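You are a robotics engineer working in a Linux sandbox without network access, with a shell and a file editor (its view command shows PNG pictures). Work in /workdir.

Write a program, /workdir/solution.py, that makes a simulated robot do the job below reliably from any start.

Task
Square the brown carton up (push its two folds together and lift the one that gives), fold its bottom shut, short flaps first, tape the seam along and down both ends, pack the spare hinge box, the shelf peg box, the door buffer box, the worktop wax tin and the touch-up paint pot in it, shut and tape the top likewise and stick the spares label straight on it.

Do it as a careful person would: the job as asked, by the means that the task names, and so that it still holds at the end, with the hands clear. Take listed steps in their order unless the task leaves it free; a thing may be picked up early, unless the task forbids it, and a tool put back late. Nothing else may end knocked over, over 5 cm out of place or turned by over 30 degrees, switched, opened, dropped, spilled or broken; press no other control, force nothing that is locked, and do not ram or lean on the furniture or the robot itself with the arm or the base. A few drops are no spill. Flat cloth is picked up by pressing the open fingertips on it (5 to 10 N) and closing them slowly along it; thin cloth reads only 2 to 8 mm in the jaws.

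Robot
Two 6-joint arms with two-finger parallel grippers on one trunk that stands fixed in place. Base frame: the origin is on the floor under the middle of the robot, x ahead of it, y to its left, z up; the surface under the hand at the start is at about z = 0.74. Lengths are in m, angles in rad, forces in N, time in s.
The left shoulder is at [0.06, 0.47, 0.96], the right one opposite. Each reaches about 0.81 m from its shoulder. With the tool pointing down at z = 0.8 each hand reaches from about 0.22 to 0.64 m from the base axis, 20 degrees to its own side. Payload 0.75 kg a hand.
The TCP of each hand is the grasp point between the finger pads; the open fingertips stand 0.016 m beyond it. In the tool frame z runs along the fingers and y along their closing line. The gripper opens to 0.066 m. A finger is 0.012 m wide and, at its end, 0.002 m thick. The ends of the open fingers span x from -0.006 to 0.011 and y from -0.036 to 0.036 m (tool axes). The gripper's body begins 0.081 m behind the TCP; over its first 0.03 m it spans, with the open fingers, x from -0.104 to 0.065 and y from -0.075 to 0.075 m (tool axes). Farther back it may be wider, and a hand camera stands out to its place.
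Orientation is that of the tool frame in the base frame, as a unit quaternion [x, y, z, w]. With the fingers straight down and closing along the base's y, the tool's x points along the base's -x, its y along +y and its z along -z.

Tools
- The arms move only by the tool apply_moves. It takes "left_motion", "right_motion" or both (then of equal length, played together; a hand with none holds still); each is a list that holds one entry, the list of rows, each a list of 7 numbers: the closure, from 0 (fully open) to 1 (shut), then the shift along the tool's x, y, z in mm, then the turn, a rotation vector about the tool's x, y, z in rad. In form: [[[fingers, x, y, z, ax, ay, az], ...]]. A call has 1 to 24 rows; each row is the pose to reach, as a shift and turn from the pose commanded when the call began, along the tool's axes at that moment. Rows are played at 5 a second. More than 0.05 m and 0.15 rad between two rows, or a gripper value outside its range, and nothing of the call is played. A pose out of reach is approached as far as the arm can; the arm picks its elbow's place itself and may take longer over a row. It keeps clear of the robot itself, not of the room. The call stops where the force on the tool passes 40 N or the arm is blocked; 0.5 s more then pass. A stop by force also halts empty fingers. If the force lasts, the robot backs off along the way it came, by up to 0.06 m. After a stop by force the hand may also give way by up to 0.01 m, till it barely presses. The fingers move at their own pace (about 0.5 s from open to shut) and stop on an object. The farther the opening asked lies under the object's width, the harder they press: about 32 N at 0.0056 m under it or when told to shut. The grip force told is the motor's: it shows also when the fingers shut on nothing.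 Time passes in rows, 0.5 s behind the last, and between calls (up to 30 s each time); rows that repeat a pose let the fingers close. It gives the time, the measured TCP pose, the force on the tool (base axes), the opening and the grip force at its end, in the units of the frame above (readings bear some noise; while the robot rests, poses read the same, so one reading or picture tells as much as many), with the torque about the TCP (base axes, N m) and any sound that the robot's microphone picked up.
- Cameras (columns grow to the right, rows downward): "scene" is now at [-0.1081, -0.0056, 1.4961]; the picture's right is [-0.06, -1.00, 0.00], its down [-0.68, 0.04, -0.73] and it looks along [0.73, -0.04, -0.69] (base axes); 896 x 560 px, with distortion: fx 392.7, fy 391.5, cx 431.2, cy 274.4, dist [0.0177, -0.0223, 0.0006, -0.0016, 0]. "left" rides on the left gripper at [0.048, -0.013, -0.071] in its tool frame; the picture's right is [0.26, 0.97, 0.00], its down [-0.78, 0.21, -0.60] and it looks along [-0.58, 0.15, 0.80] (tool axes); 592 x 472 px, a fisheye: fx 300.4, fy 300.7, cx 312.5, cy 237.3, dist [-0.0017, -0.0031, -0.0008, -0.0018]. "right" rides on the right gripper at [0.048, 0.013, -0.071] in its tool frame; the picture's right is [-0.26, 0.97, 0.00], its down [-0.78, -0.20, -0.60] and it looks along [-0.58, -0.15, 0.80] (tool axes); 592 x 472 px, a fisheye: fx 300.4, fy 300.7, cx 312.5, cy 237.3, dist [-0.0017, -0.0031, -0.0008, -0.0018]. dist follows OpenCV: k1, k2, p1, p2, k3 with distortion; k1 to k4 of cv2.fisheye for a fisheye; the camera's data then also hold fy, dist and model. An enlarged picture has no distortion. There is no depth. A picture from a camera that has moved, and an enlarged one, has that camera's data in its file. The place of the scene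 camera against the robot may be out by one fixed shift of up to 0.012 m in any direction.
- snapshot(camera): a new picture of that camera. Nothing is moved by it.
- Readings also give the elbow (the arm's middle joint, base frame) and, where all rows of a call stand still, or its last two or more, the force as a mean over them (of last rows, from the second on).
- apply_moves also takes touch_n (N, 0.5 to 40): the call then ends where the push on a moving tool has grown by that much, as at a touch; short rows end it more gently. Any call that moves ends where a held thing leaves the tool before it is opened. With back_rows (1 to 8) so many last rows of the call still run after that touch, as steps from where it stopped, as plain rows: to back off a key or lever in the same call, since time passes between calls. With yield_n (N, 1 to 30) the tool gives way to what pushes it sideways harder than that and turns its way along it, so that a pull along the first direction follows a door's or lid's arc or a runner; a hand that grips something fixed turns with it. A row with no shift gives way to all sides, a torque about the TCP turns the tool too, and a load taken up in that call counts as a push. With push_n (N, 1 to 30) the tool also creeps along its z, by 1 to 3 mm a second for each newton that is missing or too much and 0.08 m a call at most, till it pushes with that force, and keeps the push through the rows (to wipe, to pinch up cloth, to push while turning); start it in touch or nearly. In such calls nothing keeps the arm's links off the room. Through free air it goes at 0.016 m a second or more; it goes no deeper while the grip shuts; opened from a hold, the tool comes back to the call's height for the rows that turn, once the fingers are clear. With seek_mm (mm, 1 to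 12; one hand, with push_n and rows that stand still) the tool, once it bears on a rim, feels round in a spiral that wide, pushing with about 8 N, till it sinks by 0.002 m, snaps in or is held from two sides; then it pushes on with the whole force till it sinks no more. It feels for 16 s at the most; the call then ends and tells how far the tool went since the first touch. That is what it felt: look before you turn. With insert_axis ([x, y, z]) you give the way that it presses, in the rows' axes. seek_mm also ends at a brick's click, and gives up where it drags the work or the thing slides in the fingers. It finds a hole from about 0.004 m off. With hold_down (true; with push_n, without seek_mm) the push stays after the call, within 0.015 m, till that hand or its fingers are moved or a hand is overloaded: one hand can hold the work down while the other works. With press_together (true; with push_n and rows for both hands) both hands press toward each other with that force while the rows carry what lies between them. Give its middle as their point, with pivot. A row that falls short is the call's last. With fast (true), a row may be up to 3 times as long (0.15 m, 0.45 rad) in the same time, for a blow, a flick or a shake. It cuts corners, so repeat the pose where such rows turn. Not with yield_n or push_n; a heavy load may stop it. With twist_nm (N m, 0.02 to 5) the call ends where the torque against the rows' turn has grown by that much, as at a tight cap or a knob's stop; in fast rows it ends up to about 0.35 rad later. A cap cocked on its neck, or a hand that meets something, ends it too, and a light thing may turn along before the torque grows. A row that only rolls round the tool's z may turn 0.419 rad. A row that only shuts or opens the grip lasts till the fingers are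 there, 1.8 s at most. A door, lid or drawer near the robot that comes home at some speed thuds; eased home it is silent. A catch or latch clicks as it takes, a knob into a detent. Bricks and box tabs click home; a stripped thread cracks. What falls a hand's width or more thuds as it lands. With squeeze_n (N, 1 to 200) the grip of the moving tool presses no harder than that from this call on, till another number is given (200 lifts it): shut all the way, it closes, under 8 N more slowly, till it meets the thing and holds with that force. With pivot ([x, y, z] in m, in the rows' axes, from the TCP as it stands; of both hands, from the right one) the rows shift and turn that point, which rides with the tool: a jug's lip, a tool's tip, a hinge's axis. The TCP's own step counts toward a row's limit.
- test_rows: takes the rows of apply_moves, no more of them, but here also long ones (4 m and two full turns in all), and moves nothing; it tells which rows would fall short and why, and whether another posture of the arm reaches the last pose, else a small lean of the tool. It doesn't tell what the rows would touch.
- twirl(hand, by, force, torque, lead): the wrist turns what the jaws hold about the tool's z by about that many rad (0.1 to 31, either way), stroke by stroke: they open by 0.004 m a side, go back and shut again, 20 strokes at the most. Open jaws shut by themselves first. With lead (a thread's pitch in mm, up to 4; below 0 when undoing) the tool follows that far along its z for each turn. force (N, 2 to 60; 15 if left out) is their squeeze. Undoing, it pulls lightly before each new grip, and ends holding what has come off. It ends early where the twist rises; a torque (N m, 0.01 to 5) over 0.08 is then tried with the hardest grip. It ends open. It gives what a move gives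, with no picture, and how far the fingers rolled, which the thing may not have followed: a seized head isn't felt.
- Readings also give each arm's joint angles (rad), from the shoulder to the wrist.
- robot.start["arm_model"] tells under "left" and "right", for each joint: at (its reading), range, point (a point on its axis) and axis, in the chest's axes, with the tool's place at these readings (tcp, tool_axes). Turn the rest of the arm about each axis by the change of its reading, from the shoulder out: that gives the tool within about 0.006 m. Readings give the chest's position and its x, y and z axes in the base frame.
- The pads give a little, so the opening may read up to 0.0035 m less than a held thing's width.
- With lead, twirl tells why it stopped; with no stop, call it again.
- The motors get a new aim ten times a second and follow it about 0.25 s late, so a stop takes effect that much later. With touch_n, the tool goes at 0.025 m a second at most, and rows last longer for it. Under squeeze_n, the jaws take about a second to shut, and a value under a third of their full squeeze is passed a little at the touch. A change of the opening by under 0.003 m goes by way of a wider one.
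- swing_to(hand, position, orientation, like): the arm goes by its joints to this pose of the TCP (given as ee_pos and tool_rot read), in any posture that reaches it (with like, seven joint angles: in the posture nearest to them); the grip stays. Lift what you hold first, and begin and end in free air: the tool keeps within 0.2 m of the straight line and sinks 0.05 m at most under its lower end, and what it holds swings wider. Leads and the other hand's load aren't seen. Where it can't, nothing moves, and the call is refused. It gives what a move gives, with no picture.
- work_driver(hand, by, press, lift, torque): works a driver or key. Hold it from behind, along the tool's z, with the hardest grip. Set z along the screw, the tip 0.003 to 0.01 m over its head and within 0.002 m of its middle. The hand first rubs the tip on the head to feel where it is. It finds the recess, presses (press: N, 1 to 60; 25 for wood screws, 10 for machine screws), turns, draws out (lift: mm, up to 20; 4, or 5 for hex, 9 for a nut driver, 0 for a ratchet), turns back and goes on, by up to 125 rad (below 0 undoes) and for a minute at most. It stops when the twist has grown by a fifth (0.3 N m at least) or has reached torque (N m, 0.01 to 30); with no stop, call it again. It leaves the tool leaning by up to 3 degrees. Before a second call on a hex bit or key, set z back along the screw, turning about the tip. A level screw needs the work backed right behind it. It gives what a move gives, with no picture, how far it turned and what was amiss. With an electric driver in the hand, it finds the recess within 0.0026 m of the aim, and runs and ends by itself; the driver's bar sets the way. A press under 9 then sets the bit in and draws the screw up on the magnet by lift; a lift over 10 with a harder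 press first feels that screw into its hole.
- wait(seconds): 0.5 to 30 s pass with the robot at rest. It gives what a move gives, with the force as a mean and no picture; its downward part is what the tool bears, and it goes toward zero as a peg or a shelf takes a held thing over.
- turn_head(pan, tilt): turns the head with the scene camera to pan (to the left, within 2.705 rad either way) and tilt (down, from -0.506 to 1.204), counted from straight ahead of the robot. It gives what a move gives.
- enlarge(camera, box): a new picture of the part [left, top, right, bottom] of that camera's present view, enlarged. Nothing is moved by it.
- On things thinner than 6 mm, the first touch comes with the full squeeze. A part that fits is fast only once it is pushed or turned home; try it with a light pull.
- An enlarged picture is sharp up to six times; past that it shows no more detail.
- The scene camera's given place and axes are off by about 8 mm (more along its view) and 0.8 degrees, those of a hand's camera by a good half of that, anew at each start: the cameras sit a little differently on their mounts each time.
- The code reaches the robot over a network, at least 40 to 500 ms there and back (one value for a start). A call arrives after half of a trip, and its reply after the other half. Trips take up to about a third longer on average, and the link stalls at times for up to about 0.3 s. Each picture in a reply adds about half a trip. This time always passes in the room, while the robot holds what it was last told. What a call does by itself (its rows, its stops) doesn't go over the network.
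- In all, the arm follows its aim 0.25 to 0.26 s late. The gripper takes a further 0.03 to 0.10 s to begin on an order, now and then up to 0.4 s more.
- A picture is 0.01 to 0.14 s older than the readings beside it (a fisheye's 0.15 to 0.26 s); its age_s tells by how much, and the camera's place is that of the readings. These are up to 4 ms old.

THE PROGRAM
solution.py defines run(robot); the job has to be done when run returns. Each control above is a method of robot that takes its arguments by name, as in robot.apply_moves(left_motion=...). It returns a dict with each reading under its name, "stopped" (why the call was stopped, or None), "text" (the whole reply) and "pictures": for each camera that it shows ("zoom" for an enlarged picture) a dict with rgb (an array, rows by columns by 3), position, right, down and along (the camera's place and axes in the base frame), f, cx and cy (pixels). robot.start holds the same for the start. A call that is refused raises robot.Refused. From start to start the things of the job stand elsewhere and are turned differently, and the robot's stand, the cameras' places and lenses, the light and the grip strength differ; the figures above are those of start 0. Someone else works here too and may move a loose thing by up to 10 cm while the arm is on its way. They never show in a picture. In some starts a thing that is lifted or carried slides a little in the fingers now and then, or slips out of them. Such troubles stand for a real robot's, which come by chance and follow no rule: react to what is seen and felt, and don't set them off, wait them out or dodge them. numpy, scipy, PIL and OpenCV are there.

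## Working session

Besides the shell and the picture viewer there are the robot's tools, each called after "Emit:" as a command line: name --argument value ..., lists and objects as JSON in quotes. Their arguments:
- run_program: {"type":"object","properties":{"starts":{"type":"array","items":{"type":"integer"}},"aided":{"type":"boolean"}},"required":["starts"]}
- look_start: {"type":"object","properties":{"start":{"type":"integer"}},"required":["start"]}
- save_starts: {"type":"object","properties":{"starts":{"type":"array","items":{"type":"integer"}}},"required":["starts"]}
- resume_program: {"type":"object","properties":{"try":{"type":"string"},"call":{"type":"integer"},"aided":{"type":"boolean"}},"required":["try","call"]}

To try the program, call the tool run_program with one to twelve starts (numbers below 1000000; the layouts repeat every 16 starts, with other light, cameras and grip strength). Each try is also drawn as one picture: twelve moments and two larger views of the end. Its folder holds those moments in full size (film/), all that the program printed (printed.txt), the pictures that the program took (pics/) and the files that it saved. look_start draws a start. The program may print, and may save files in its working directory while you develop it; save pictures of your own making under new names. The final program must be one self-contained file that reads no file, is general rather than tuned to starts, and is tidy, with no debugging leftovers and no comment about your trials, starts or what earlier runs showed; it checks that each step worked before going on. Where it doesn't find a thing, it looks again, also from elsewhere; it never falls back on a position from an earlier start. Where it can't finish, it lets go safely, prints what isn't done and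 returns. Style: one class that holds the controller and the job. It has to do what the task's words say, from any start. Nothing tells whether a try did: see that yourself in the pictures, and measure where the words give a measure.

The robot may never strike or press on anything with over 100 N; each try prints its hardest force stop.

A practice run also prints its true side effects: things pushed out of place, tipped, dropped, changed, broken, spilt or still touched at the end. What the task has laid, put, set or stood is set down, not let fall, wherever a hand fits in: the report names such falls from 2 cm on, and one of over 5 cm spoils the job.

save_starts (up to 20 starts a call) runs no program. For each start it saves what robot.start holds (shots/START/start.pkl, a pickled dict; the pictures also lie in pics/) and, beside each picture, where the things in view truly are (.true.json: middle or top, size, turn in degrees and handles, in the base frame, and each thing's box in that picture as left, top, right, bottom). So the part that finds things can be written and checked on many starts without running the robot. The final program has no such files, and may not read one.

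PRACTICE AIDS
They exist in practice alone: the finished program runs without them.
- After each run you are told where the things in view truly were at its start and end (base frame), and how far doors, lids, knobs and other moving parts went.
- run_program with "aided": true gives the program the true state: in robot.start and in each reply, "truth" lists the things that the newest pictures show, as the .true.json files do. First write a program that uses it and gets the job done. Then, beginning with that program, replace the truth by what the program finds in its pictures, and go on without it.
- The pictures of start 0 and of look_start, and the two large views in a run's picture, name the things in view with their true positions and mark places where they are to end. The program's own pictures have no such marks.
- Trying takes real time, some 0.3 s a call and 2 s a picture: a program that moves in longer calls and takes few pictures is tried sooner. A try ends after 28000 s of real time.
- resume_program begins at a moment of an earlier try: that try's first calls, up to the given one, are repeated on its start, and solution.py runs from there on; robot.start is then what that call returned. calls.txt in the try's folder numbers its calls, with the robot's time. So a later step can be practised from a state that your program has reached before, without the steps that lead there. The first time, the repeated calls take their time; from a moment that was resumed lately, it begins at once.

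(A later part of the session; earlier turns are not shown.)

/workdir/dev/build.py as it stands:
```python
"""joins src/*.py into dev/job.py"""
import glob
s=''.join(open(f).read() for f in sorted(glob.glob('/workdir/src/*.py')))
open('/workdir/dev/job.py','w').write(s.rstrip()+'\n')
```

```bash
cd /workdir; cat src/60_carton.py; cat dev/dev.py
```

```text
    # ---- seeing the carton ----

    def frame(self):
        """The carton's middle on the table, and the level directions along and across it."""
        x, y, yaw, _ = self.carton.row
        return np.array([x, y, TABLE]), heading(yaw), heading(yaw + np.pi / 2)

    def faces(self):
        return carton_faces(self.carton.upper, self.carton.lower)

    def solid(self):
        return carton_points(self.faces(), [self.carton.row], self.carton.height)[0]

    def note_carton(self):
        """Enter the carton's body, its contents and its upper flaps among the things to keep clear of."""
        solid, level = self.solid(), flat([0, 0, 0], self.carton.row[2])
        body = put(inverse(level), (solid if self.carton.height is None else solid[np.r_[:8, 16:24]]).reshape(-1, 3))
        self.things["carton"] = (along(level, (body.min(axis=0) + body.max(axis=0)) / 2), np.ptp(body, axis=0) / 2)
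        self.things.update({name: (self.berth(name), GOODS[name][1] / 2) for name in self.packed})
        for name, face in zip(FLAPS, solid[8:16:2]):
            self.things.pop(name, None)
            if self.carton.height is not None:
                run, rise = face[1] - face[0], face[3] - face[0]
                self.things[name] = (tool(face.mean(axis=0), run, rise), np.array([0.002, FLAP / 2, np.linalg.norm(run) / 2]))

    def see_carton(self, shifted=0.012, turned_by=4, sheared=0, bent=(0, 0, 0, 0), least=0.2):
        """Fit the carton and its upper flaps anew, within so much of where they are thought to be; gives the view."""
        points = self.solid().reshape(-1, 3)
        middle = (points.min(axis=0) + points.max(axis=0)) / 2
        view = self.look(middle, 0.25 + shifted)
        spread = [shifted, shifted, rad(turned_by), rad(sheared) + 1e-4]
        row, fit = fit_carton(view, self.faces(), self.carton.row, self.carton.height, spread)
        if any(bent):
            for k in np.flatnonzero(bent):
                self.carton.upper[k] = fit_flap(view, self.carton, row, k, bent[k])
            row, fit = fit_carton(view, self.faces(), row, self.carton.height, np.minimum(spread, [0.008, 0.008, 0.05, 0.07]))
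        if fit < least:
            raise Trouble("the carton is not as it should be")
        self.carton.row = row
        self.note_carton()
        return view

    def find_carton(self, bent=(0, 0, 0, 0)):
        """With the hands away, look for the carton where it should be and, if it is not plainly there, all round."""
        self.note_carton()
        self.park()
        carton = self.carton
        loose = max(*carton.upper, *carton.lower) < rad(70)
        with suppress(Trouble):
            return self.see_carton(0.03, 10, 12 if loose else 4, bent, least=0.28)
        view = self.look([*carton.row[:2], TABLE + 0.08], 0.42)
        angles = carton.row[3:] if not loose else rad([45, 68, 91, 114] if carton.height else [2, 24, 46, 68])
        fits = [fit_carton(view, self.faces(), [*carton.row[:3], angle], carton.height, [0.12, 0.12, rad(40), rad(12 if loose else 4)])
                for angle in angles]
        before, carton.row = carton.row, max(fits, key=lambda fit: fit[1])[0]
        try:
            return self.see_carton(0.012, 4, 6, bent)
        except Trouble:
            carton.row = before
            raise

    # ---- moving the carton ----

    def together(self, paths, push):
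        """The hands meet the carton at the second poses of their paths, take it along and leave it for the last."""
        if not paths:
            raise Trouble("the carton is out of reach")
        for hand, path in paths.items():
            self.travel(hand, path)
        self.see_carton(0.006, 2)
        push = {hand: np.broadcast_to(push[hand], (len(path) - 2, 3)) for hand, path in paths.items()}
        self.move({hand: path[1] for hand, path in paths.items()}, step=0.005)
        self.move({hand: path[1:-1] for hand, path in paths.items()}, step=0.012, turn=0.06, push=push)
        self.move({hand: path[-2:] for hand, path in paths.items()}, step=0.01)

    def pinch(self, frames, spins, turns, dips, force):
        """Press the long walls between the hands, and take the point between them through frames, spinning it.

        Open jaws that face their wall keep it from turning; a hand that has to come at a slant presses with shut ones.
        """
        paths, push = {}, {}
        for hand, side in zip(HANDS, (1, -1)):
            choices, wall = [], side * (WIDTH + BOARD) * Y
            for turn, dip, roll in product(turns, dips, (1, -1)):
                way = heading(side * rad(turn - 90))
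                T = tip(wall, way, roll * np.cross(Z, way))
                path = [F @ turned(turned(T, np.cross(Z, way), rad(dip) * np.cos(spin) ** 3, wall), Y, spin, wall)
                        for F, spin in zip(frames, spins)]
                choices.append([shift(path[0], side * 0.03 * frames[0][:3, 1])] + path + [shift(path[-1], side * 0.03 * frames[-1][:3, 1])])
            try:
                paths[hand], self.closure[hand] = self.choose(hand, choices[:2 * len(dips)], 0, ("carton", *FLAPS, *HANDS), near=0.012), 0.0
            except NoRoom:
                if len(turns) == 1:
                    raise
                paths[hand], self.closure[hand] = self.choose(hand, choices, 1, ("carton", *FLAPS, *HANDS), near=0.012), 1.0
            push[hand] = [-side * force * F[:3, 1] for F in frames]
        self.together(paths, push)

    def slide(self, place, yaw, within=0.012):
        """Slide the standing carton to a place."""
        for _ in range(4):
            z = max(self.carton.height - 0.025, UPRIGHT + 0.005)
            here, goal = flat([*self.carton.row[:2], z], self.carton.row[2]), flat([*place[:2], z], yaw)
            if steps(here, goal, within, 6 * within) == 1:
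                return
            self.pinch([between(here, goal, t) for t in np.linspace(0, 1, 5)], np.zeros(5), (0, 25, 45), (25, 35, 45), 5)
            self.carton.row[:3] = *place[:2], yaw
            self.find_carton()
        raise Trouble("the carton does not follow the hands")

    def turn_over(self):
        """Lift the carton between the hands, turn it end over end and stand it on its taped bottom."""
        middle, yaw = self.frame()[0], self.carton.row[2]
        heights = [INVERTED - 0.028, *[0.935] * 9, UPRIGHT + 0.04, UPRIGHT + 0.027]
        frames, spins = [flat([*middle[:2], z], yaw) for z in heights], np.r_[0, np.linspace(0, np.pi, 9), np.pi, np.pi]
        try:
            self.pinch(frames, spins, (0,), (18, 26), 11)
        except NoRoom:
            self.pinch(frames, -spins, (0,), (18, 26), 11)
        self.carton.height, self.carton.row[3] = UPRIGHT, np.pi - self.carton.row[3]
        self.carton.upper, self.carton.lower = self.carton.lower, self.carton.upper
        self.find_carton((10, 10, 10, 10))

    # ---- squaring it up ----

    def stopping_paths(self, middle, yaw):
        """For a lying carton there, the choices for the hand that stops its left fold."""
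        a, b = heading(yaw), heading(yaw + np.pi / 2)
        stops = []
        for turn, dip, roll in product((0, 15, 30), (50, 53), (1, -1)):
            way = heading(yaw + rad(turn))
            T = resting(tip(middle - 0.14 * a - 0.035 * b, dipped(way, dip), roll * way), TABLE, 0)
            stops.append([shift(T, 0.04 * Z), T, shift(T, 0.016 * a)])
        return stops

    def pressing_paths(self, middle, yaw, angle):
        """The choices for the hand that pushes the right fold toward the left one and lifts it.

        A flat fold gives only if it is pushed between its two layers. Later the fingers steepen, to keep the tube from tipping.
        """
        a, b = heading(yaw), heading(yaw + np.pi / 2)
        turns, under = np.linspace(angle, rad(96), 12), 0.002 if angle < rad(6) else 0.012
        folds = [middle + (LENGTH + 0.173 * np.cos(t)) * a - 0.035 * b + (BOARD + 0.166 * np.sin(t) - under) * Z for t in turns]
        arcs = [[resting(tip(fold, dipped(way, np.interp(t, rad([20, 65]), [dip, 78])), roll * way), fold[2], 0) for fold, t in zip(folds, turns)]
                for way, dip, roll in product((-a, -heading(yaw - rad(20))), (58, 66), (1, -1))]
        return [[shift(arc[0], 0.016 * a + 0.04 * Z), shift(arc[0], 0.016 * a)] + arc for arc in arcs]

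    def raising_paths(self, middle, yaw, angle):
        """The choices for taking the lying tube by a short flap and standing it on end; hung by the left one, it opens further."""
        a, b = heading(yaw), heading(yaw + np.pi / 2)
        wall = np.array([np.cos(angle), 0, np.sin(angle)])
        lying = pose(middle + BOARD * Z, np.column_stack([a, b, Z]))
        f, n = heading(WORK_YAW), heading(WORK_YAW + np.pi / 2)
        standing = pose(WORK + WIDTH * n + (INVERTED - TABLE) * Z, np.column_stack([-f, -Z, -n]))
        lying, standing = along(lying, WIDTH * wall), along(standing, WIDTH * wall)
        roof, balls = (pose(WIDTH * wall), np.array([LENGTH, INVERTED - TABLE, BOARD / 2])), hand_balls(0.55)
        grips = [(-1, up, slant) for slant, up in product((42, 50, 58), (0.05, 0.035, 0.02))]
        grips += [(1, up, slant) for slant, up in product((42, 50), (0, -0.012, -0.025))]
        paths = []
        for (side, up, slant), roll, swing in product(grips, (-1, 1), (0.4, 0, -0.4)):
            fingers = np.cos(rad(slant)) * Y - np.sin(rad(slant)) * wall
            grip = tool([side * (LENGTH + BOARD / 2), -0.115, 0] + up * wall, fingers, roll * np.cross(Y, wall))
            clear = shift(grip, 0.03 * wall - 0.04 * Y)
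            if all((box_distance(*roof, put(between(grip, clear, t), balls[:, :3])) > balls[:, 3]).all() for t in (0, 0.3, 0.6)):
                way, end = [lying, shift(lying, 0.03 * Z)], turned(standing, Z, rad(12) * (side < 0), WORK + WIDTH * n + LENGTH * f)
                for t, z in zip(np.linspace(0, 1, 7)[1:], (0.9, 0.92, 0.925, 0.925, 0.92, 0.895)):
                    T = between(lying, end, t)
                    way.append(shift(turned(T, Z, swing * np.sin(np.pi * t), T[:3, 3]), (z - T[2, 3]) * Z))
                paths.append([lying @ clear] + [T @ grip for T in way + [end]] + [end @ clear])
        return paths

    def rate_site(self, middle, yaw):
        """How well the flat carton could be squared up there."""
        sheet = put(flat(middle, yaw), np.mgrid[-0.12:0.291:0.041, -0.135:0.136:0.045, 0.01:1].reshape(3, -1).T)
        if min(box_distance(*box, sheet).min() for name, box in self.things.items() if name != "carton") < 0.008:
            return -1.0
        if sheet[:, 0].min() < self.edge:
            return -1.0
        worst = 1.0
        for hand, closure, paths in (("left", 1, self.stopping_paths(middle, yaw)), ("right", 1, self.pressing_paths(middle, yaw, rad(2))),
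                                     ("right", 0.55, self.raising_paths(middle, yaw, rad(39)))):
            best = -1.0
            for path in paths:
                best = max(best, self.rate(hand, path, closure, ("carton", *HANDS), 0.012))
                if best >= worst:
                    break
            worst = min(worst, best)
            if worst < 0.3:
                break
        return worst

    def lay_ready(self):
        """Slide the flat carton to where both hands can work on it."""
        sites = [(np.array([x, y, TABLE]), rad(yaw)) for x, y, yaw
                  in product((0.47, 0.45, 0.49, 0.43, 0.51, 0.415, 0.4), (-0.13, -0.11, -0.155, -0.09, -0.18), (-85, -78, -92, -70))]
        best, most = None, 0.3
        for site in sites:
            score = self.rate_site(*site)
            if score > most:
                best, most = site, score + 0.02
            if most > 0.85:
                break
        if best is None:
            raise Trouble("there is no room to open the carton")
        for _ in range(4):
            here, goal = flat(self.frame()[0], self.carton.row[2]), flat(*best)
            if steps(here, goal, 0.008, rad(3)) == 1:
                return
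            paths = {}
            for hand, x, side in (("left", -0.08, 1), ("right", 0.125, -1)):
                touches = [resting(tip([x, 0, 0], dipped(heading(way), dip), roll * heading(way + np.pi / 2)), 0.008, 0)
                           for dip, way, roll in product((75, 60, 45, 35), rad([60 - 35 * side, 90 - 35 * side]), (1, -1))]
                with suppress(Trouble):
                    paths[hand] = self.choose(hand, [[shift(here @ T, 0.04 * Z), here @ T, goal @ T, shift(goal @ T, 0.04 * Z)]
                                                     for T in touches], 1, ("carton", *HANDS), near=0.012)
            self.closure.update(left=1.0, right=1.0)
            self.together(paths, {hand: -7 * Z for hand in paths})
            self.carton.row[:3] = *best[0][:2], best[1]
            self.find_carton()

    def push_folds(self):
        """Push the two folds together and lift the right one, till the tube is square."""
        (middle, a, _), (yaw, angle) = self.frame(), self.carton.row[2:]
        angle, paths = angle if angle > rad(6) else rad(2), {}
        for hand, choices in (("left", self.stopping_paths(middle, yaw)), ("right", self.pressing_paths(middle, yaw, angle))):
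            paths[hand] = self.choose(hand, choices, 1, ("carton", *HANDS), near=0.012)
            self.closure[hand] = 1.0
            self.travel(hand, paths[hand])
        self.see_carton(0.006, 2, 3)
        for hand in HANDS if angle < rad(6) else ["left"]:
            T = resting(paths[hand][1], TABLE, 0)
            self.touch_table(hand, T)
            paths[hand] = [shift(P, (self.at(hand)[2, 3] - T[2, 3]) * Z) for P in paths[hand]]
        self.move({hand: [path[1], between(*path[1:3], 0.5)] for hand, path in paths.items()}, step=0.004, push={"left": -2 * Z})
        stop, arc = paths["left"][2], [shift(T, -self.lag("right")[2] * Z) for T in paths["right"][2:]]
        self.move({"left": stop, "right": arc[0]}, step=0.004, push={"left": -2 * Z})
        if angle < rad(6):
            self.move({"left": stop, "right": arc[0]}, push={"left": 9 * a - 9 * Z, "right": -9 * a})
            stop, arc = shift(stop, self.lag("left") @ a * a), [shift(T, self.lag("right") @ a * a) for T in arc]
        softness = max(GIVE @ (levers(hand, self.q[hand], put(self.aim[hand], TIP * Z)) @ a) ** 2 for hand in HANDS)
        forces = np.interp(np.linspace(angle, rad(96), 12), rad([20, 33, 48, 65]), [min(23, FARTHEST_LEAD / softness), 18, 11, 6])
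        for part, step in ((slice(1, 4), 0.003), (slice(4, 12), 0.006)):
            self.move({"left": ([stop] * 12)[part], "right": arc[part]}, step=step,
                      push={"left": np.outer(forces[part], a) - 9 * Z, "right": np.outer(forces[part], -a)})
        self.move({"left": [stop] * 3, "right": arc[-3:-8:-2]}, step=0.01, push={"left": -3 * Z})
        self.move({"left": paths["left"][1::-1], "right": [shift(arc[-7], 0.045 * a), shift(arc[-7], 0.06 * a + 0.04 * Z)]}, step=0.01)
        self.carton.row[3] = rad(42)
        self.find_carton()
< truncated 4 characters >    if self.carton.row[3] < rad(32):
            raise Trouble("the carton has not opened far enough")

    def stand_up(self):
        """Take the tube by a flap and stand it on its top."""
        angle = self.carton.row[3] + rad(6)
        path = self.choose("right", self.raising_paths(self.frame()[0], *self.carton.row[2:]), 0.55, ("carton",), near=0.012)
        self.closure["right"] = 0.55
        self.travel("right", path)
        self.see_carton(0.006, 2, 3)
        self.go("right", path[1], step=0.01)
        self.grip(1, "right")
        self.see_carton(0.006, 2, 5)
        if self.gap("right") < 0.0008:
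            raise Trouble("the flap is not in the jaws")
        self.go("right", path[2:-2], step=0.02, turn=0.07)
        self.go("right", path[-2], step=0.005)
        wanted = WORK + WIDTH * (heading(WORK_YAW + np.pi / 2) - heading(WORK_YAW + angle))
        self.carton.row, self.carton.height = np.array([*wanted[:2], WORK_YAW, angle]), INVERTED
        self.grip(0.55, "right")
        self.go("right", path[-1], step=0.012)
        self.find_carton()
"""development wrapper round job.Packer: state per call, truth, debug pictures"""
import sys,os,glob,pickle,json,time; sys.path.insert(0,'/workdir/dev')
import build
from job import *
import job
np.set_printoptions(precision=4,suppress=True,linewidth=170)
from base import project as proj0
D=np.radians
class Dev(Packer):
    verbose=False
    SKIP=('robot','now','n','_v')
    def __init__(s,robot,resume=None):
        s.n=0; s.truth={}; s.st={}
        Packer.__init__(s,robot); s.settruth(robot.start)
        if resume and robot.start['clock']>0:
            s.n=resume[1]; st={}
            with open(glob.glob(f'/workdir/runs/{resume[0]}*/state.pkl')[0],'rb') as fh:
                while True:
                    try: k,v=pickle.load(fh); st[k]=v
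                    except Exception: break
            for k in sorted(st):
                if k<s.n:
                    with open('state.pkl','ab') as g: pickle.dump((k,st[k]),g)
            s.__dict__.update(pickle.loads(st[s.n]))
    def settruth(s,r):
        if isinstance(r.get('truth'),list):
            s.truth={t['name']:t for t in r['truth']}; s.st.setdefault('seen',{}).update(s.truth)
    def save(s):
        with open('state.pkl','ab') as f: pickle.dump((s.n,pickle.dumps({'_now':{k:v for k,v in s.now.items() if k not in('pictures','truth')},**{k:v for k,v in s.__dict__.items() if k not in s.SKIP and k!='_now'}})),f)
    def call(s,name,**kw):
        s.n+=1
        try: r=Packer.call(s,name,**kw)
        except NoRoom: s.n-=1; raise
        if name in('snapshot','enlarge'): s.settruth(r)
        s.save()
        if s.__class__.watch and name in('apply_moves','wait') and 'travel' not in [f.function for f in __import__('inspect').stack(0)]:
            now=s.now; s.view(s.__class__.watch[0],s.__class__.watch[1],True); s.now=now; fr=[sys._getframe(k) for k in range(1,8) if len(__import__('inspect').stack(0))>k]
            fr=next((f for f in fr if f.f_code.co_name not in('play','move','go','by','grip','call','wrapped')),fr[-1]); s.brief(f'{fr.f_code.co_name[:6]}:{fr.f_lineno}')
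        return r
    watch=None; split=False
    def gun_truth(s):
        t=s.truth.get('blue tape gun'); G0=s.at('right')@inverse(s.held['right'].grip)
        if not t or 'handles' not in t: return None
        c=np.array(t['centre']); h=np.array(t['handles'][0])
        def res(x):
            R=Rotation.from_rotvec(x).as_matrix()@G0[:3,:3]
            return np.r_[(R@[-0.0943,-0.0168,-0.004]-(h-c))/0.0005,wrap(np.arctan2(R[1,0],R[0,0])-D(t['yaw']))/0.008*np.hypot(R[0,0],R[1,0]),(np.arccos(np.clip(R[2,2],-1,1))-D(t['tilt']))/0.008]
        return pose(c,Rotation.from_rotvec(least_squares(res,np.zeros(3)).x).as_matrix()@G0[:3,:3])
    def rollers(s):
        _,f,n=s.frame(); A=np.array([f,n,Z]); o=''; O=s.top(); t=s.truth.get('brown carton')
        for tag,G in (('est',s.at('right')@inverse(s.held['right'].grip)),('true',s.gun_truth())):
            if G is None: continue
            if tag=='true' and t:
                f=min((k*heading(D(t['yaw'])) for k in (1,-1)),key=lambda v:-v@f); n=np.cross(Z,f); A=np.array([f,n,Z]); c=np.array(t['centre'])
                O=min((c+k*(WIDTH+BOARD/2)*n for k in (1,-1)),key=lambda v:np.linalg.norm(v-O)); O[2]=s.top()[2]
            o+=f"{tag}{(A@(put(G,ROLLER)-O)*1000).round().astype(int).tolist()}p{np.degrees(np.arctan2(-G[2,0],G[:3,0]@f)):.0f}w{np.degrees(G[:3,2]@f):.0f},{np.degrees(G[2,2]):.0f} ".replace(', ',',')
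        return o+f"g{s.gap('right')*1000:.1f}"
    def move(s,paths,push=None,**kw):
        if not s.split or any(isinstance(p,np.ndarray) for p in paths.values()): return Packer.move(s,paths,push=push,**kw)
        n=min(len(p) for p in paths.values()); F={h:np.broadcast_to((push or {}).get(h,0.0),(len(p),3)) for h,p in paths.items()}
        for k in range(0,n,s.split): Packer.move(s,{h:p[k:min(k+s.split,n)] for h,p in paths.items()},push={h:F[h][k:min(k+s.split,n)] for h in paths},**kw)
    def peek(s,P,way,hands=HANDS):
        """hand camera picture of a point from the side that way points to"""
        for h in hands:
            cam=np.array([0.048,-0.013 if h=='left' else 0.013,-0.071]); out=[]
            for d,az,el,dip,tw,roll in product((0.2,0.26),(0,30,-30,50,-50),(35,50),(80,60,40),(0,50,-50,100,-100),(1,-1)):
                w=heading(np.arctan2(way[1],way[0])+rad(az)); eye=P+d*dipped(w,-el); g=heading(np.arctan2(-w[1],-w[0])+rad(tw))
                T=along(tool(eye,dipped(g,dip),roll*np.cross(Z,g)),-cam)
                if (T[:3,:3]@[-0.58,0,0.8])@unit(P-eye)>0.85: out.append([T])
            try: T=s.choose(h,out,0,near=0.03)
            except NoRoom: continue
            s.closure[h]=0.0; w=Dev.watch; Dev.watch=None; s.travel(h,T); pic=s.call('snapshot',camera=h)['pictures'][h]; d=P-pic['position']
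            v=np.array([d@pic['right'],d@pic['down'],d@pic['along']]); r=np.hypot(*v[:2]); uv=v[:2]/r*np.arctan2(r,v[2])*pic['f']+[pic['cx'],pic['cy']]
            s.call('enlarge',camera=h,box=[int(x) for x in (max(uv[0]-130,0),max(uv[1]-100,0),min(uv[0]+130,592),min(uv[1]+100,472))]); s.park(h); Dev.watch=w; return
        print('no peek')
    def ends(s):
        _,f,n=s.frame()
        for k in (1,-1): s.peek(s.top()+k*0.124*f-0.03*Z,k*f,HANDS[::k])
    def brief(s,tag):
        T=s.truth; c=T.get('brown carton'); inv=s.carton.height!=UPRIGHT; names=('left','front','right','back') if inv else ('right','front','left','back')
        fl=' '.join('-' if v is None else f'{v:.0f}' for v in [T.get(f'brown carton {n} {"bottom" if inv else "top"} flap',{}).get('now') for n in names])
        h=' '.join(f"{h[0]}{(s.lag(h)*1000).round().astype(int).tolist()}F{np.round(s.now[h+'_ft_force']).astype(int).tolist()}".replace(' ','') for h in HANDS if np.linalg.norm(s.aim[h][:3,3]-PARKS[h])>0.02)
        g=T.get('blue tape gun')
        if g and getattr(s.held.get('right'),'name','')=='tape gun' and 'grip' in vars(s.held['right']):
            h=h[h.index('r['):]+' '+s.rollers()
        print(f"{s.n} {tag} {s.carterr()} [{fl}] {h}",*re.findall(r"heard:.*",s.now['text']))
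    def look(s,middle,half):
        v=Packer.look(s,middle,half)
        with open('views.pkl','ab') as f: pickle.dump(SimpleNamespace(eye=v.eye,f=v.f,centre=v.centre,size=v.size,table=s.table_tones,n=s.n,truth=s.truth,q={h:s.joints(h) for h in HANDS},gap={h:s.gap(h) for h in HANDS},middle=middle,half=half),f)
        s._v=v; return v
    def do(s,f,*a):
        try: f(*a); s.mark(f.__name__)
        except Trouble as e:
            import traceback; print('TROUBLE',f.__name__,e,[(t.name,t.lineno) for t in traceback.extract_tb(e.__traceback__)][1:4]); s.show(); s.look(WORK+0.1*Z,0.3); raise SystemExit
    def mark(s,tag): s.save(); print(f'== {tag} [{s.n}]')
    def show(s,tag='',hands=HANDS):
        o=f'[{s.n}] {tag}'
        for h in ([hands] if isinstance(hands,str) else hands):
            o+=f' | {h[0]} {s.at(h)[:3,3].round(3)} e{(s.lag(h)*1000).round(1)} {np.degrees(np.linalg.norm(turn_between(s.at(h),s.aim[h]))):.1f}d F{np.round(s.now[h+"_ft_force"])} g{s.gap(h)*1000:.1f}'
        for l in s.now['text'].split('\n'):
            if not l.startswith(('clock','left_','right_','chest','head pan','left joints','right joints','stops so')) and 'f, cx and cy' not in l: o+=' // '+l
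        print(o)
    def view(s,P,half=0.3,quiet=False):
        pic=s.st.get('scenepic')
        if pic is None: pic=s.st['scenepic']={k:v for k,v in s.call('snapshot',camera='scene')['pictures']['scene'].items() if k!='rgb'}
        uv=proj0(pic,P)[0]; w=half*pic['f']/np.linalg.norm(np.array(P)-pic['position']); h=w*0.75
        z=s.call('enlarge',camera='scene',box=[int(v) for v in (max(uv[0]-w,0),max(uv[1]-h,0),min(uv[0]+w,896),min(uv[1]+h,560))])
        if not quiet: s.tsum()
        return z['pictures']['zoom']
    def tsum(s):
        T=s.truth; g=lambda n:T.get("brown carton "+n,{}).get("now"); c=T.get("brown carton")
        f=lambda e:" ".join(k[0].upper()+str(g(k+" "+e+" flap")) for k in ("left","right","front","back") if g(k+" "+e+" flap") is not None)
        print(f"   T[{s.n}] wall",s.wall(),"| bot",f("bottom"),"| top",f("top"),"|","" if not c else (c["centre"],c["yaw"],c["tilt"]))
    def wall(s):
        g=lambda n:s.truth.get("brown carton "+n,{}).get("now")
        return g("left wall") or g("right wall") or (g("back wall") and round(180-g("back wall"),1))
    def true_things(s):
        for n,t in s.st['seen'].items():
            if 'size' in t and 'centre' in t and not n.startswith('brown') and n!='spares label':
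                s.things[n]=(flat(t['centre'],D(t['yaw'])),np.array(t['size'])/2)
    def lying(s):
        t=s.truth['brown carton']; a=heading(D(t['yaw'])); return np.array([*t['centre'][:2],0.74]),a,np.cross(Z,a)
    def choose(s,hand,paths,closure=None,without=(),**kw):
        try: return Packer.choose(s,hand,paths,closure,without,**kw)
        except Trouble:
            names=['table']+[n for n in s.things if n not in without]+['other']
            for p in paths[:4*s.verbose]:
                room,tr=best_track(hand,p)
                c=None if tr is None else s.clearances(hand,tr,closure,('table',*without)).min(axis=0)
                print('# room',round(room,2),None if tr is None else (len(tr),{n:round(float(v),3) for n,v in zip(names,c) if v<0.01}))
            raise
    def see_carton(s,*a,**k):
        k0=k.get('least',0.2); t0=time.time()
        try: v=Packer.see_carton(s,*a,**k)
        finally:
            v=s.__dict__.pop('_v'); 
            lines=carton_points(carton_lines(v,s.faces(),s.carton.row,s.carton.height),[s.carton.row],s.carton.height)[0]
            s.overlay(v,lines); r=s.carton.row
            print(f'[{s.n}] C {r[0]:.3f} {r[1]:.3f} {np.degrees(r[2]):.0f} {np.degrees(r[3]):.0f} f{edge_fit(v,lines):.2f} {s.carterr()}{s.flaperr()}')
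        return v
    def overlay(s,v,lines):
        im=v.rgb.copy()
        for l in project(v,lines): cv2.line(im,tuple((l[0]*16).astype(int)),tuple(((l[0]+0.4*(l[1]-l[0]))*16).astype(int)),(0,255,255),1,cv2.LINE_AA,4)
        cv2.imwrite(f'o{s.n:04d}.jpg',im[...,::-1])
    def flaperr(s):
        if s.carton.height is None: return ''
        inv=s.carton.height==INVERTED; names=('left','front','right','back') if inv else ('right','front','left','back')
        t=[s.truth.get(f'brown carton {n} {"bottom" if inv else "top"} flap',{}).get('now') for n in names]
        return ' |'+' '.join(f'{np.degrees(b):.0f}/'+('-' if v is None else f'{v:.0f}') for b,v in zip(s.carton.upper,t))
    def carterr(s):
        t=s.truth.get('brown carton')
        if t is None: return '?'
        x,y,yaw,ph=s.carton.row; w=s.wall()
        if s.carton.height is None: return f"e{(x-t['centre'][0])*1000:.0f},{(y-t['centre'][1])*1000:.0f},{np.degrees(yaw)-t['yaw']:.0f} w{w} t{t['tilt']}"
        d=min((np.array([x,y])+k*(WIDTH*heading(yaw+ph)+BOARD/2*heading(yaw+np.pi/2))[:2]-t['centre'][:2] for k in (1,-1)),key=np.linalg.norm)
        return f"e{d[0]*1000:.0f},{d[1]*1000:.0f},{np.degrees(wrap(yaw-D(t['yaw']),np.pi)):.0f} w{w} t{t['tilt']}"
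    def report(s):
        for n,(T,h) in s.things.items():
            t=s.st.get('seen',{}).get({'tape gun':'blue tape gun'}.get(n,n))
            if n=='tape gun': T=s.gun
            if n=='label feeder': t=s.st.get('seen',{}).get('spares label'); T=s.label@flat([0,0,0],-np.pi/2)
            if t and 'centre' in t: print(n[:12],((T[:3,3]-t['centre'])*1000).round(1)[:2],round(float(np.degrees(wrap(yaw_of(T)-D(t['yaw']),np.pi))),1),end='; ')
        print('edge',round(s.edge,3),round(s.left_edge,3),'leaflet',s.things['leaflet'][0][:2,3].round(2),round(np.degrees(yaw_of(s.things['leaflet'][0]))),s.things['leaflet'][1].round(2))
    def true_up(s,h):
        e=s.lag(h); n=s.n; Packer.true_up(s,h)
        if s.n>n: print(f'[{n}] trim {h[0]}',(e*1000).round(),s.n-n,(s.lag(h)*1000).round(),s.q[h][4].round(2))
    def touch_table(s,h,T):
        try: return Packer.touch_table(s,h,T)
        finally: print(f'[{s.n}] touch {h} {T[:2,3].round(2)} z {(finger_ends(s.at(h),s.gap(h))[:,2].min()-0.74)*1000:.1f} lag {s.lag(h)[2]*1000:.1f} F {np.round(s.now[h+"_ft_force"])}')

def full(robot,resume=None,fn=None):
    """whole job; details to log.txt, only troubles printed"""
    import builtins,traceback,dev
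    log=open('log.txt','w',buffering=1); s=Dev(robot,resume); t0=time.time(); real=builtins.print
    def quiet(*a,**k): real(*a,**k,file=log)
    def loud(*a,**k):
        e=sys.exc_info()[1]; where=[] if e is None else [f'{t.name}:{t.lineno}' for t in traceback.extract_tb(e.__traceback__) if t.name not in('attempt','work','wrapped','call','play','check_move','move','go')][:5]
        for f in (log,sys.stdout): real(f'[{s.n}]',*[str(x).split(' Not done')[0][:130] for x in a],*where,file=f)
    dev.print=quiet; job.print=loud
    for name in 'survey clear_table clear_away lay_ready push_folds stand_up square slide shut_short_flaps shut_long_flaps take_gun see_gun tape_seam turn_over spread_long_flaps pack take_label stick_label'.split():
        def wrapped(self,*a,_f=getattr(Packer,name),_n=name):
            r=_f(self,*a); self.save(); quiet(f'== {_n} {a[0] if _n in("pack","clear_away") else ""} [{self.n}] {time.time()-t0:.0f}s')
            if _n=='survey': self.report()
            if _n=='tape_seam':
                real(f'[{self.n}] tape',self.heard.replace('heard:','|').replace('rip, ','r').replace('rip','r'))
                if Dev.peeks: self.ends(); self.save()
            if _n=='pack' and a[0] in self.truth: quiet((inverse(self.berth(a[0]))@np.r_[self.truth[a[0]]['centre'],1]*1000).round()[:3],self.truth[a[0]].get('tilt'),round(self.drift,4))
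            return r
        wrapped.__name__=name; setattr(Dev,name,wrapped)
    try: (fn or Packer.work)(s)
    except Exception: real(f'[{s.n}]',traceback.format_exc()[-700:])
    s.look(WORK+0.05*Z,0.3); real(f'{time.time()-t0:.0f}s real')
Dev.peeks=True
```

```bash
cd /workdir; cat src/70_flaps.py
```

```text
    # ---- the flaps ----

    def hinge(self, k):
        """The middle of an upper flap's hinge, the way along it and the level way into the carton."""
        middle, f, n = self.frame()
        e, way = heading(self.carton.row[2] + self.carton.row[3]), 1 if k < 2 else -1
        root = middle + way * (WIDTH * e if k % 2 else LENGTH * f) + (self.carton.height + HINGE[k % 2] - TABLE) * Z
        return (root, f, -way * n) if k % 2 else (root, e, -way * np.cross(e, Z))

    def on_flap(self, k, run, bend, r, off=0.0):
        """A point off a flap's outer face, run along its hinge and r from it, at a bend in degrees."""
        root, way, inward = self.hinge(k)
        return root + run * way + r * dipped(inward, bend - 90) - (off + BOARD) * dipped(inward, bend)

    def bend(self, k):
        return np.degrees(self.carton.upper[k])

    def expect(self, k, bend):
        self.carton.upper[k] = rad(bend)
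        self.note_carton()

    def hold_carton(self, k=LEFT):
        """The left hand keeps the carton in place: it bears on the edge of a flap, or grips the left one if that is spread."""
        spread = self.bend(LEFT) < -20
        k = LEFT if spread else k
        _, _, inward = self.hinge(k)
        if spread:
            holds = [tool(self.on_flap(k, 0, bend, FLAP - 0.016, -BOARD / 2), dipped(inward, 90 + bend), roll * inward)
                     for bend, roll in product((self.bend(k) - 8, self.bend(k) - 16), (1, -1))]
            paths = [[along(T, [0, 0, -0.055]), T] for T in holds]
        else:
            run, turns = (0.05, [0]) if k == LEFT else (0.025, [25, 35, 45, 55])
            edge = self.on_flap(k, run, self.bend(k), FLAP, -BOARD / 2)
            holds = [turned(tool(edge + 0.004 * inward + 0.01 * Z, dipped(inward, dip), roll * np.cross(Z, inward)), Z, rad(turn), edge)
                     for turn, (dip, roll) in product(turns, ((11, 1), (19, -1)))]
            paths = [[shift(T, 0.04 * Z), T] for T in holds]
        self.closure["left"] = 0.0 if k == LEFT else 1.0
        path = self.choose("left", paths, None, (FLAPS[k], "right"), near=0.01)
        self.travel("left", path)
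        self.see_carton(0.006, 2)
        self.go("left", path[1], step=0.008)
        if spread:
            self.grip(1, "left")
            if self.gap("left") < 0.0008:
                raise Trouble("the flap is not in the jaws")
        else:
            self.bear("left", -10 * Z, 0.012)
        return path[0]

    def let_carton_go(self, clear):
        if self.bend(LEFT) < -20:
            self.grip(0, "left")
        self.go("left", clear, step=0.01)
        self.park()

    def square(self):
        """Push the near wall round, well past the right angle, till the tube stays square."""
        for _ in range(3):
            if self.carton.row[3] > rad(79):
                return
            clear = self.hold_carton()
            (root, e, _), (_, f, n), yaw = self.hinge(NEAR), self.frame(), self.carton.row[2]
            corner = root + WIDTH * e - 0.015 * Z
            points = [corner - 0.13 * heading(yaw + t) - BOARD * heading(yaw + t - np.pi / 2)
                      for t in np.linspace(self.carton.row[3], rad(136), 7)]
            paths = [[tip(point, dipped(f, dip), roll * n) for point in [points[0] - 0.03 * f] + points]
                     for dip, roll in product((45, 55, 35), (1, -1))]
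            path = self.choose("right", paths, 1, ("carton", *FLAPS))
            self.closure["right"] = 1.0
            self.travel("right", path)
            self.go("right", path[1:], step=0.01)
            self.go("right", path[-2::-1], step=0.02)
            self.carton.row[:2] += WIDTH * (e - heading(yaw + rad(82)))[:2]
            self.carton.row[3] = rad(82)
            self.note_carton()
            self.park("right")
            self.let_carton_go(clear)
            self.find_carton()
        if self.carton.row[3] < rad(75):
            raise Trouble("the carton is not square")

    def crease(self, k):
        """With the jaws astride a short wall, press its flap far down into the carton, so that it stays shut."""
        (root, e, inward), (_, f, n) = self.hinge(k), self.frame()
        if k == NEAR:
            turns = np.linspace(min(self.carton.upper[k], rad(70)), rad(75), 7)
            arc = (0.066j - np.r_[0.04, np.full(7, 0.008)]) * np.exp(-1j * np.r_[turns[0], turns])
            fingers, margin, way_in = 0.55 * n - Z, 0.004, [*zip(arc.real, arc.imag), (0.055, 0.008), (0.055, -0.031)]
        else:
            fingers, margin, way_in = 0.45 * f + 0.55 * n - Z, 0.013, [(0.034, 0.1), (0.036, 0.05), (0.042, 0), (0.042, -0.031)]

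        def place(x, z, gap, roll):
            """The tool with its inner fingertip x inward of the hinge and z above it."""
            return tip(root + 0.04 * e + x * inward + z * Z, fingers, roll * inward, -roll * gap / 2)

        paths = [[place(x, z, JAW, roll) for x, z in way_in] for roll in (1, -1)]
        path = self.choose("right", paths, 0, ("carton", FLAPS[k]), near=0.01)
        self.closure["right"] = 0.0
        self.travel("right", path)
        self.go("right", path[1:], step=0.009, push=[0 * Z] * (len(path) - 2) + [-7 * Z])
        nearest = 0.019 if self.bend(k) < 65 else 0.012
        for x in np.arange(nearest, way_in[-1][0] - 0.003, 0.01)[::-1]:
            self.regrip("right", x + margin, place(x, -0.031, x + margin, 1 if path is paths[0] else -1), -10 * Z)
        self.regrip("right", JAW, path[-1])
        self.by("right", 0.125 * Z, step=0.015)
        self.expect(k, 87)

    def dragging_path(self, k, sense, bends, dips, way, roll):
        """The fingers lie over a flap's edge and draw it toward them: inward if sense is 1, outward if it is -1."""
        path = []
        for bend in bends:
            dip = np.interp(abs(bend), *dips)
            off = (sense - 1) * BOARD / 2
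            if dip + sense * bend < 90:
                point = self.on_flap(k, 0, bend, FLAP - 0.004, -BOARD / 2) + 0.025 * dipped(way, dip) + 0.013 * dipped(way, dip - 90)
            else:
                point = self.on_flap(k, 0, bend, 0.06, off + sense * 0.002)
            path.append(tip(point, dipped(way, dip), roll * np.cross(Z, way)))
        return [shift(path[0], 0.04 * Z)] + path

    def drag_far_flap(self):
        clear, (_, f, _) = self.hold_carton(), self.frame()
        paths = [self.dragging_path(FAR, 1, np.linspace(self.bend(FAR), 100, 11), ([0, 20, 70], [low, low + 2, high]), f, roll)
                 for high, low, roll in product((88, 80), (45, 38, 30), (1, -1))]
        path = self.choose("right", paths, 1, ("carton", FLAPS[FAR], FLAPS[NEAR]), near=0.01)
        self.closure["right"] = 1.0
        self.travel("right", path)
        self.go("right", path[1:], step=0.01)
        self.go("right", path[-2:-7:-1], step=0.015)
        self.back_off("right")
        self.expect(FAR, 45)
        self.let_carton_go(clear)

    def shut_short_flaps(self):
        """Fold the near flap and the far flap in, and crease them till they stay shut."""
        for k in (NEAR, FAR, NEAR):
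            for _ in range(4):
                if self.bend(k) > 84.5:
                    break
                if k == FAR and self.bend(k) < 25:
                    self.drag_far_flap()
                elif k == NEAR and self.bend(k) < 45:
                    clear = self.hold_carton(FAR)
                    self.crease(k)
                    self.let_carton_go(clear)
                else:
                    self.crease(k)
                self.find_carton(np.where(np.arange(4) == k, 45, 10))
            if self.bend(k) <= 79:
                raise Trouble("a short flap stands too high")

    def top(self):
        """The middle of the shut carton's top."""
        return np.array([*self.carton.row[:2], self.carton.height + HINGE[1] + BOARD])

    def shut_long_flaps(self):
        """Fold both long flaps in together, and leave the left fingertips across the seam to hold them."""
        _, f, n = self.frame()
        paths = {}
        for hand, k, way, dips, closure in (("left", LEFT, -n, (26, 33, 33), 0), ("right", RIGHT, unit(n + 0.6 * f), (30, 45, 55), 1)):
            marks = [(self.bend(k), 0.035)] + [(t, 0.004) for t in [*np.linspace(self.bend(k), 0, 3), *range(15, 91, 15)]]
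            choices = [[tip(self.on_flap(k, -0.05, t, 0.062, off), dipped(way, np.interp(t, (-45, 0, 90), dips)), roll * np.cross(Z, way))
                        for t, off in marks] for roll in (1, -1)]
            paths[hand] = self.choose(hand, choices, closure, ("carton", *FLAPS, *HANDS))
            self.closure[hand] = float(closure)
            self.travel(hand, paths[hand])
        self.see_carton(0.006, 2)
        push = {hand: [(t > 0) * (3 + t / 20) * dipped(inward, t) for t in (0, 0, 0, 15, 30, 45, 60, 75)]
                for hand, inward in zip(HANDS, (-n, n))}
        self.move({hand: path[1:7] for hand, path in paths.items()}, step=0.008, push={hand: push[hand][:6] for hand in HANDS})
        if (self.lag("left") - self.lag("right")) @ n > 0.032:
            self.move({hand: path[0] for hand, path in paths.items()}, step=0.01)
            self.expect(NEAR, 75)
            self.expect(FAR, 75)
            raise Trouble("the short flaps are in the way")
        self.move({hand: path[7:9] for hand, path in paths.items()}, step=0.008, push={hand: push[hand][6:] for hand in HANDS})
        self.go("right", resting(paths["right"][-1], self.top()[2] - 0.002, 0), step=0.004, push=-8 * Z)
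        self.go("left", resting(paths["left"][-1], self.top()[2] + 0.002), step=0.004, push=-4 * Z)
        self.carton.upper[:] = np.pi / 2
        before = self.top()
        self.see_carton(0.02, 6, 4)
        over = resting(shift(paths["left"][-1], self.top() - before - 0.033 * n), self.top()[2])
        self.go("left", shift(over, 0.002 * Z), step=0.005, push=-4 * Z)
        self.go("left", over, push=-16 * Z)
        self.by("right", 0.03 * Z + 0.03 * dipped(unit(-n - 0.6 * f), -55), step=0.01)
        self.park("right")
        self.see_carton(0.008, 3, 3, (0, 0, 0, 45))
        if self.bend(RIGHT) < 78:
            raise Trouble("the long flaps have not stayed down")
        self.expect(RIGHT, 90)

    def spread_long_flaps(self):
        """Bend both long flaps outward together, to make room for a hand."""
        if max(self.bend(LEFT), self.bend(RIGHT)) < -26:
            return
        _, f, n = self.frame()
        paths = {}
        for hand, k, ways in (("left", LEFT, [-n]), ("right", RIGHT, [unit(n + 0.3 * f), n])):
            choices = [self.dragging_path(k, -1, np.linspace(self.bend(k), -95, 11), ([0, 80], [dip, dip + 18]), way, roll)
                       for way, dip, roll in product(ways, (40, 33), (1, -1))]
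            paths[hand] = self.choose(hand, choices, 1, (FLAPS[k], *HANDS), near=0.01)
            self.closure[hand] = 1.0
            self.travel(hand, paths[hand])
        self.see_carton(0.006, 2)
        self.move({hand: path[1:] for hand, path in paths.items()}, step=0.008)
        self.move({hand: path[-2:4:-1] + [shift(path[5], 0.06 * Z)] for hand, path in paths.items()}, step=0.012)
        self.expect(LEFT, -38)
        self.expect(RIGHT, -38)
        self.find_carton((10, 35, 10, 35))
        if max(self.bend(LEFT), self.bend(RIGHT)) > -26:
            raise Trouble("the long flaps have not stayed out")
```

```bash
cd /workdir; grep -n "^def \|^class " src/10_geom.py src/20_vision.py; sed -n '/^def still_there/,/^def /p;/^def fit_outline/,/^def [a-z]/p;/^def outline/,/^def /p;/^def with_print/,/^def /p' src/20_vision.py; cat dev/ed.py | head -30
```

```text
src/10_geom.py:2:class Trouble(Exception):
src/10_geom.py:6:class NoRoom(Trouble):
src/10_geom.py:10:class Slip(Trouble):
src/10_geom.py:16:def unit(v):
src/10_geom.py:20:def heading(yaw):
src/10_geom.py:24:def wrap(angle, period=2 * np.pi):
src/10_geom.py:28:def pose(place, axes=np.eye(3)):
src/10_geom.py:34:def flat(place, yaw):
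src/10_geom.py:38:def yaw_of(T):
src/10_geom.py:42:def tool(place, fingers, closing):
src/10_geom.py:49:def tip(place, fingers, closing, side=0.0):
src/10_geom.py:54:def dipped(level, dip):
src/10_geom.py:59:def shift(T, by):
src/10_geom.py:63:def along(T, by):
src/10_geom.py:67:def turned(T, axis, angle, about):
src/10_geom.py:72:def nudge(change, about=np.zeros(3)):
src/10_geom.py:78:def put(T, points):
src/10_geom.py:82:def inverse(T):
src/10_geom.py:86:def turn_between(A, B):
src/10_geom.py:90:def between(A, B, t):
src/10_geom.py:95:def steps(A, B, step, turn):
src/10_geom.py:100:def box_distance(T, half, points):
src/10_geom.py:107:def links(hand, q):
src/10_geom.py:117:def forward(hand, q):
src/10_geom.py:122:def postures(hand, T):
src/10_geom.py:138:def nearest_posture(hand, T, q):
src/10_geom.py:143:def leeway(q):
src/10_geom.py:148:def follow(hand, path, q):
src/10_geom.py:162:def best_track(hand, path):
src/10_geom.py:167:def levers(hand, q, point):
src/10_geom.py:175:def sag(hand, q):
src/10_geom.py:186:def hand_balls(closure):
src/10_geom.py:196:def finger_ends(T, gap=JAW):
src/10_geom.py:200:def resting(T, z, gap=JAW):
src/10_geom.py:205:def arm_balls(hand, q, balls):
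src/20_vision.py:5:def view_of(picture):
src/20_vision.py:11:def project(view, points):
src/20_vision.py:16:def sight(view, pixels, z):
src/20_vision.py:23:def pixels_per_metre(view, point):
src/20_vision.py:27:def sample(image, pixels):
src/20_vision.py:35:def tones(rgb):
src/20_vision.py:41:def coloured(view, colour):
src/20_vision.py:46:def blobs(mask, join, least):
src/20_vision.py:55:def with_print(view, pixels, scale):
src/20_vision.py:64:def extent(pixels):
src/20_vision.py:69:def block(size):
src/20_vision.py:73:def drum(diameter, height, count=36):
src/20_vision.py:78:def fit_outline(sights, starts, doubt):
src/20_vision.py:95:def outline(view, points, margin=0.0):
src/20_vision.py:102:def still_there(view, colour, points):
src/20_vision.py:110:def edge_field(view, blur):
src/20_vision.py:125:def edge_support(view, lines, blur=1.0):
src/20_vision.py:135:def fit_edges(view, model, start, spread, tries=1500):
src/20_vision.py:157:def dashes(edges, length=0.012):
src/20_vision.py:163:def rims(faces):
src/20_vision.py:167:def unhidden(view, points, faces):
src/20_vision.py:175:def finger_marks(view, T, gap):
src/20_vision.py:199:def fit_errors(sightings, touches):
src/20_vision.py:220:def carton_faces(upper, lower):
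src/20_vision.py:243:def carton_points(points, rows, height):
src/20_vision.py:254:def carton_lines(view, faces, row, height, lines=None):
src/20_vision.py:260:def fit_carton(view, faces, row, height, spread):
src/20_vision.py:269:def fit_flap(view, carton, row, k, spread):
src/20_vision.py:287:def edge_fit(view, lines, least=30, blur=1):
def with_print(view, pixels, scale):
    """The pixels of a coloured thing with its white stripes and its shaded rim."""
    apart = np.ones(view.size[::-1], np.uint8)
    apart[tuple(pixels.astype(int).T[::-1])] = 0
    apart = cv2.distanceTransform(apart, cv2.DIST_L2, 3) / scale
    rim = (apart < 0.001) & (np.hypot(view.tones[..., 0], view.tones[..., 1]) > 0.25)
    return np.argwhere(rim | (apart < 0.005) & coloured(view, "white"))[:, ::-1]


def extent(pixels):
def fit_outline(sights, starts, doubt):
    """The pose, within doubt of one of the starts, at which convex parts have the outlines seen, and the misfit.

    A sight is a view, the pose of whatever carries the thing, and the pixels and the corners of one part.
    """
    sights = [(view, T, extent(pixels) + 0.5, corners) for view, T, pixels, corners in sights]

    def misses(x, start):
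        S = start @ nudge(x * doubt)
        return np.concatenate([(extent(project(view, put(T @ S, corners))) - wanted) * 1000
                               / pixels_per_metre(view, (T @ S)[:3, 3]) for view, T, wanted, corners in sights] + [x])

    fits = [(least_squares(misses, np.zeros(6), loss="cauchy", args=(start,), max_nfev=40), start) for start in starts]
    best, start = min(fits, key=lambda pair: pair[0].cost)
    return start @ nudge(best.x * doubt), np.percentile(np.abs(best.fun[:-6]), 70) / 1000


def outline(view, points, margin=0.0):
def outline(view, points, margin=0.0):
    """The mask of a convex solid, grown by a margin in metres."""
    hull = cv2.convexHull(project(view, points).astype(np.int32))
    mask = cv2.fillConvexPoly(np.zeros(view.size[::-1], np.uint8), hull, 1)
    return cv2.polylines(mask, [hull], True, 1, int(2 * margin * pixels_per_metre(view, points[0])) + 1) > 0


def still_there(view, colour, points):
def still_there(view, colour, points):
    """Whether a colour fills what shows of the outline of a solid, and keeps within it."""
    mask = cv2.morphologyEx(coloured(view, colour).astype(np.uint8), cv2.MORPH_OPEN, np.ones((3, 3))) > 0
    inside, around = outline(view, points), outline(view, points, 0.02) & ~outline(view, points, 0.004)
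    missing = 0.4 * (inside & ~view.hidden).sum() - (inside & mask).sum()
    return max(missing, (around & mask).sum()) < 0.04 * inside.sum()


def edge_field(view, blur):
import re,sys
def sub(fn,a,b,cnt=1):
    p='/workdir/src/'+fn+'.py'; s=open(p).read()
    assert s.count(a)>=1,('missing',a[:60])
    assert cnt!=1 or s.count(a)==1,('many',a[:60])
    open(p,'w').write(s.replace(a,b))
def method(fn,name,new):
    p='/workdir/src/'+fn+'.py'; s=open(p).read()
    m=re.search(r'^(    |)def '+name+r'\(.*?(?=^\1def |^\1# ----|^class |\Z)',s,re.S|re.M); assert m,name
    tail='' if m.end()==len(s) else '\n' if m.group(1) else '\n\n'
    open(p,'w').write(s[:m.start()]+(new.strip('\n')+'\n'+tail if new.strip() else '')+s[m.end():])
```

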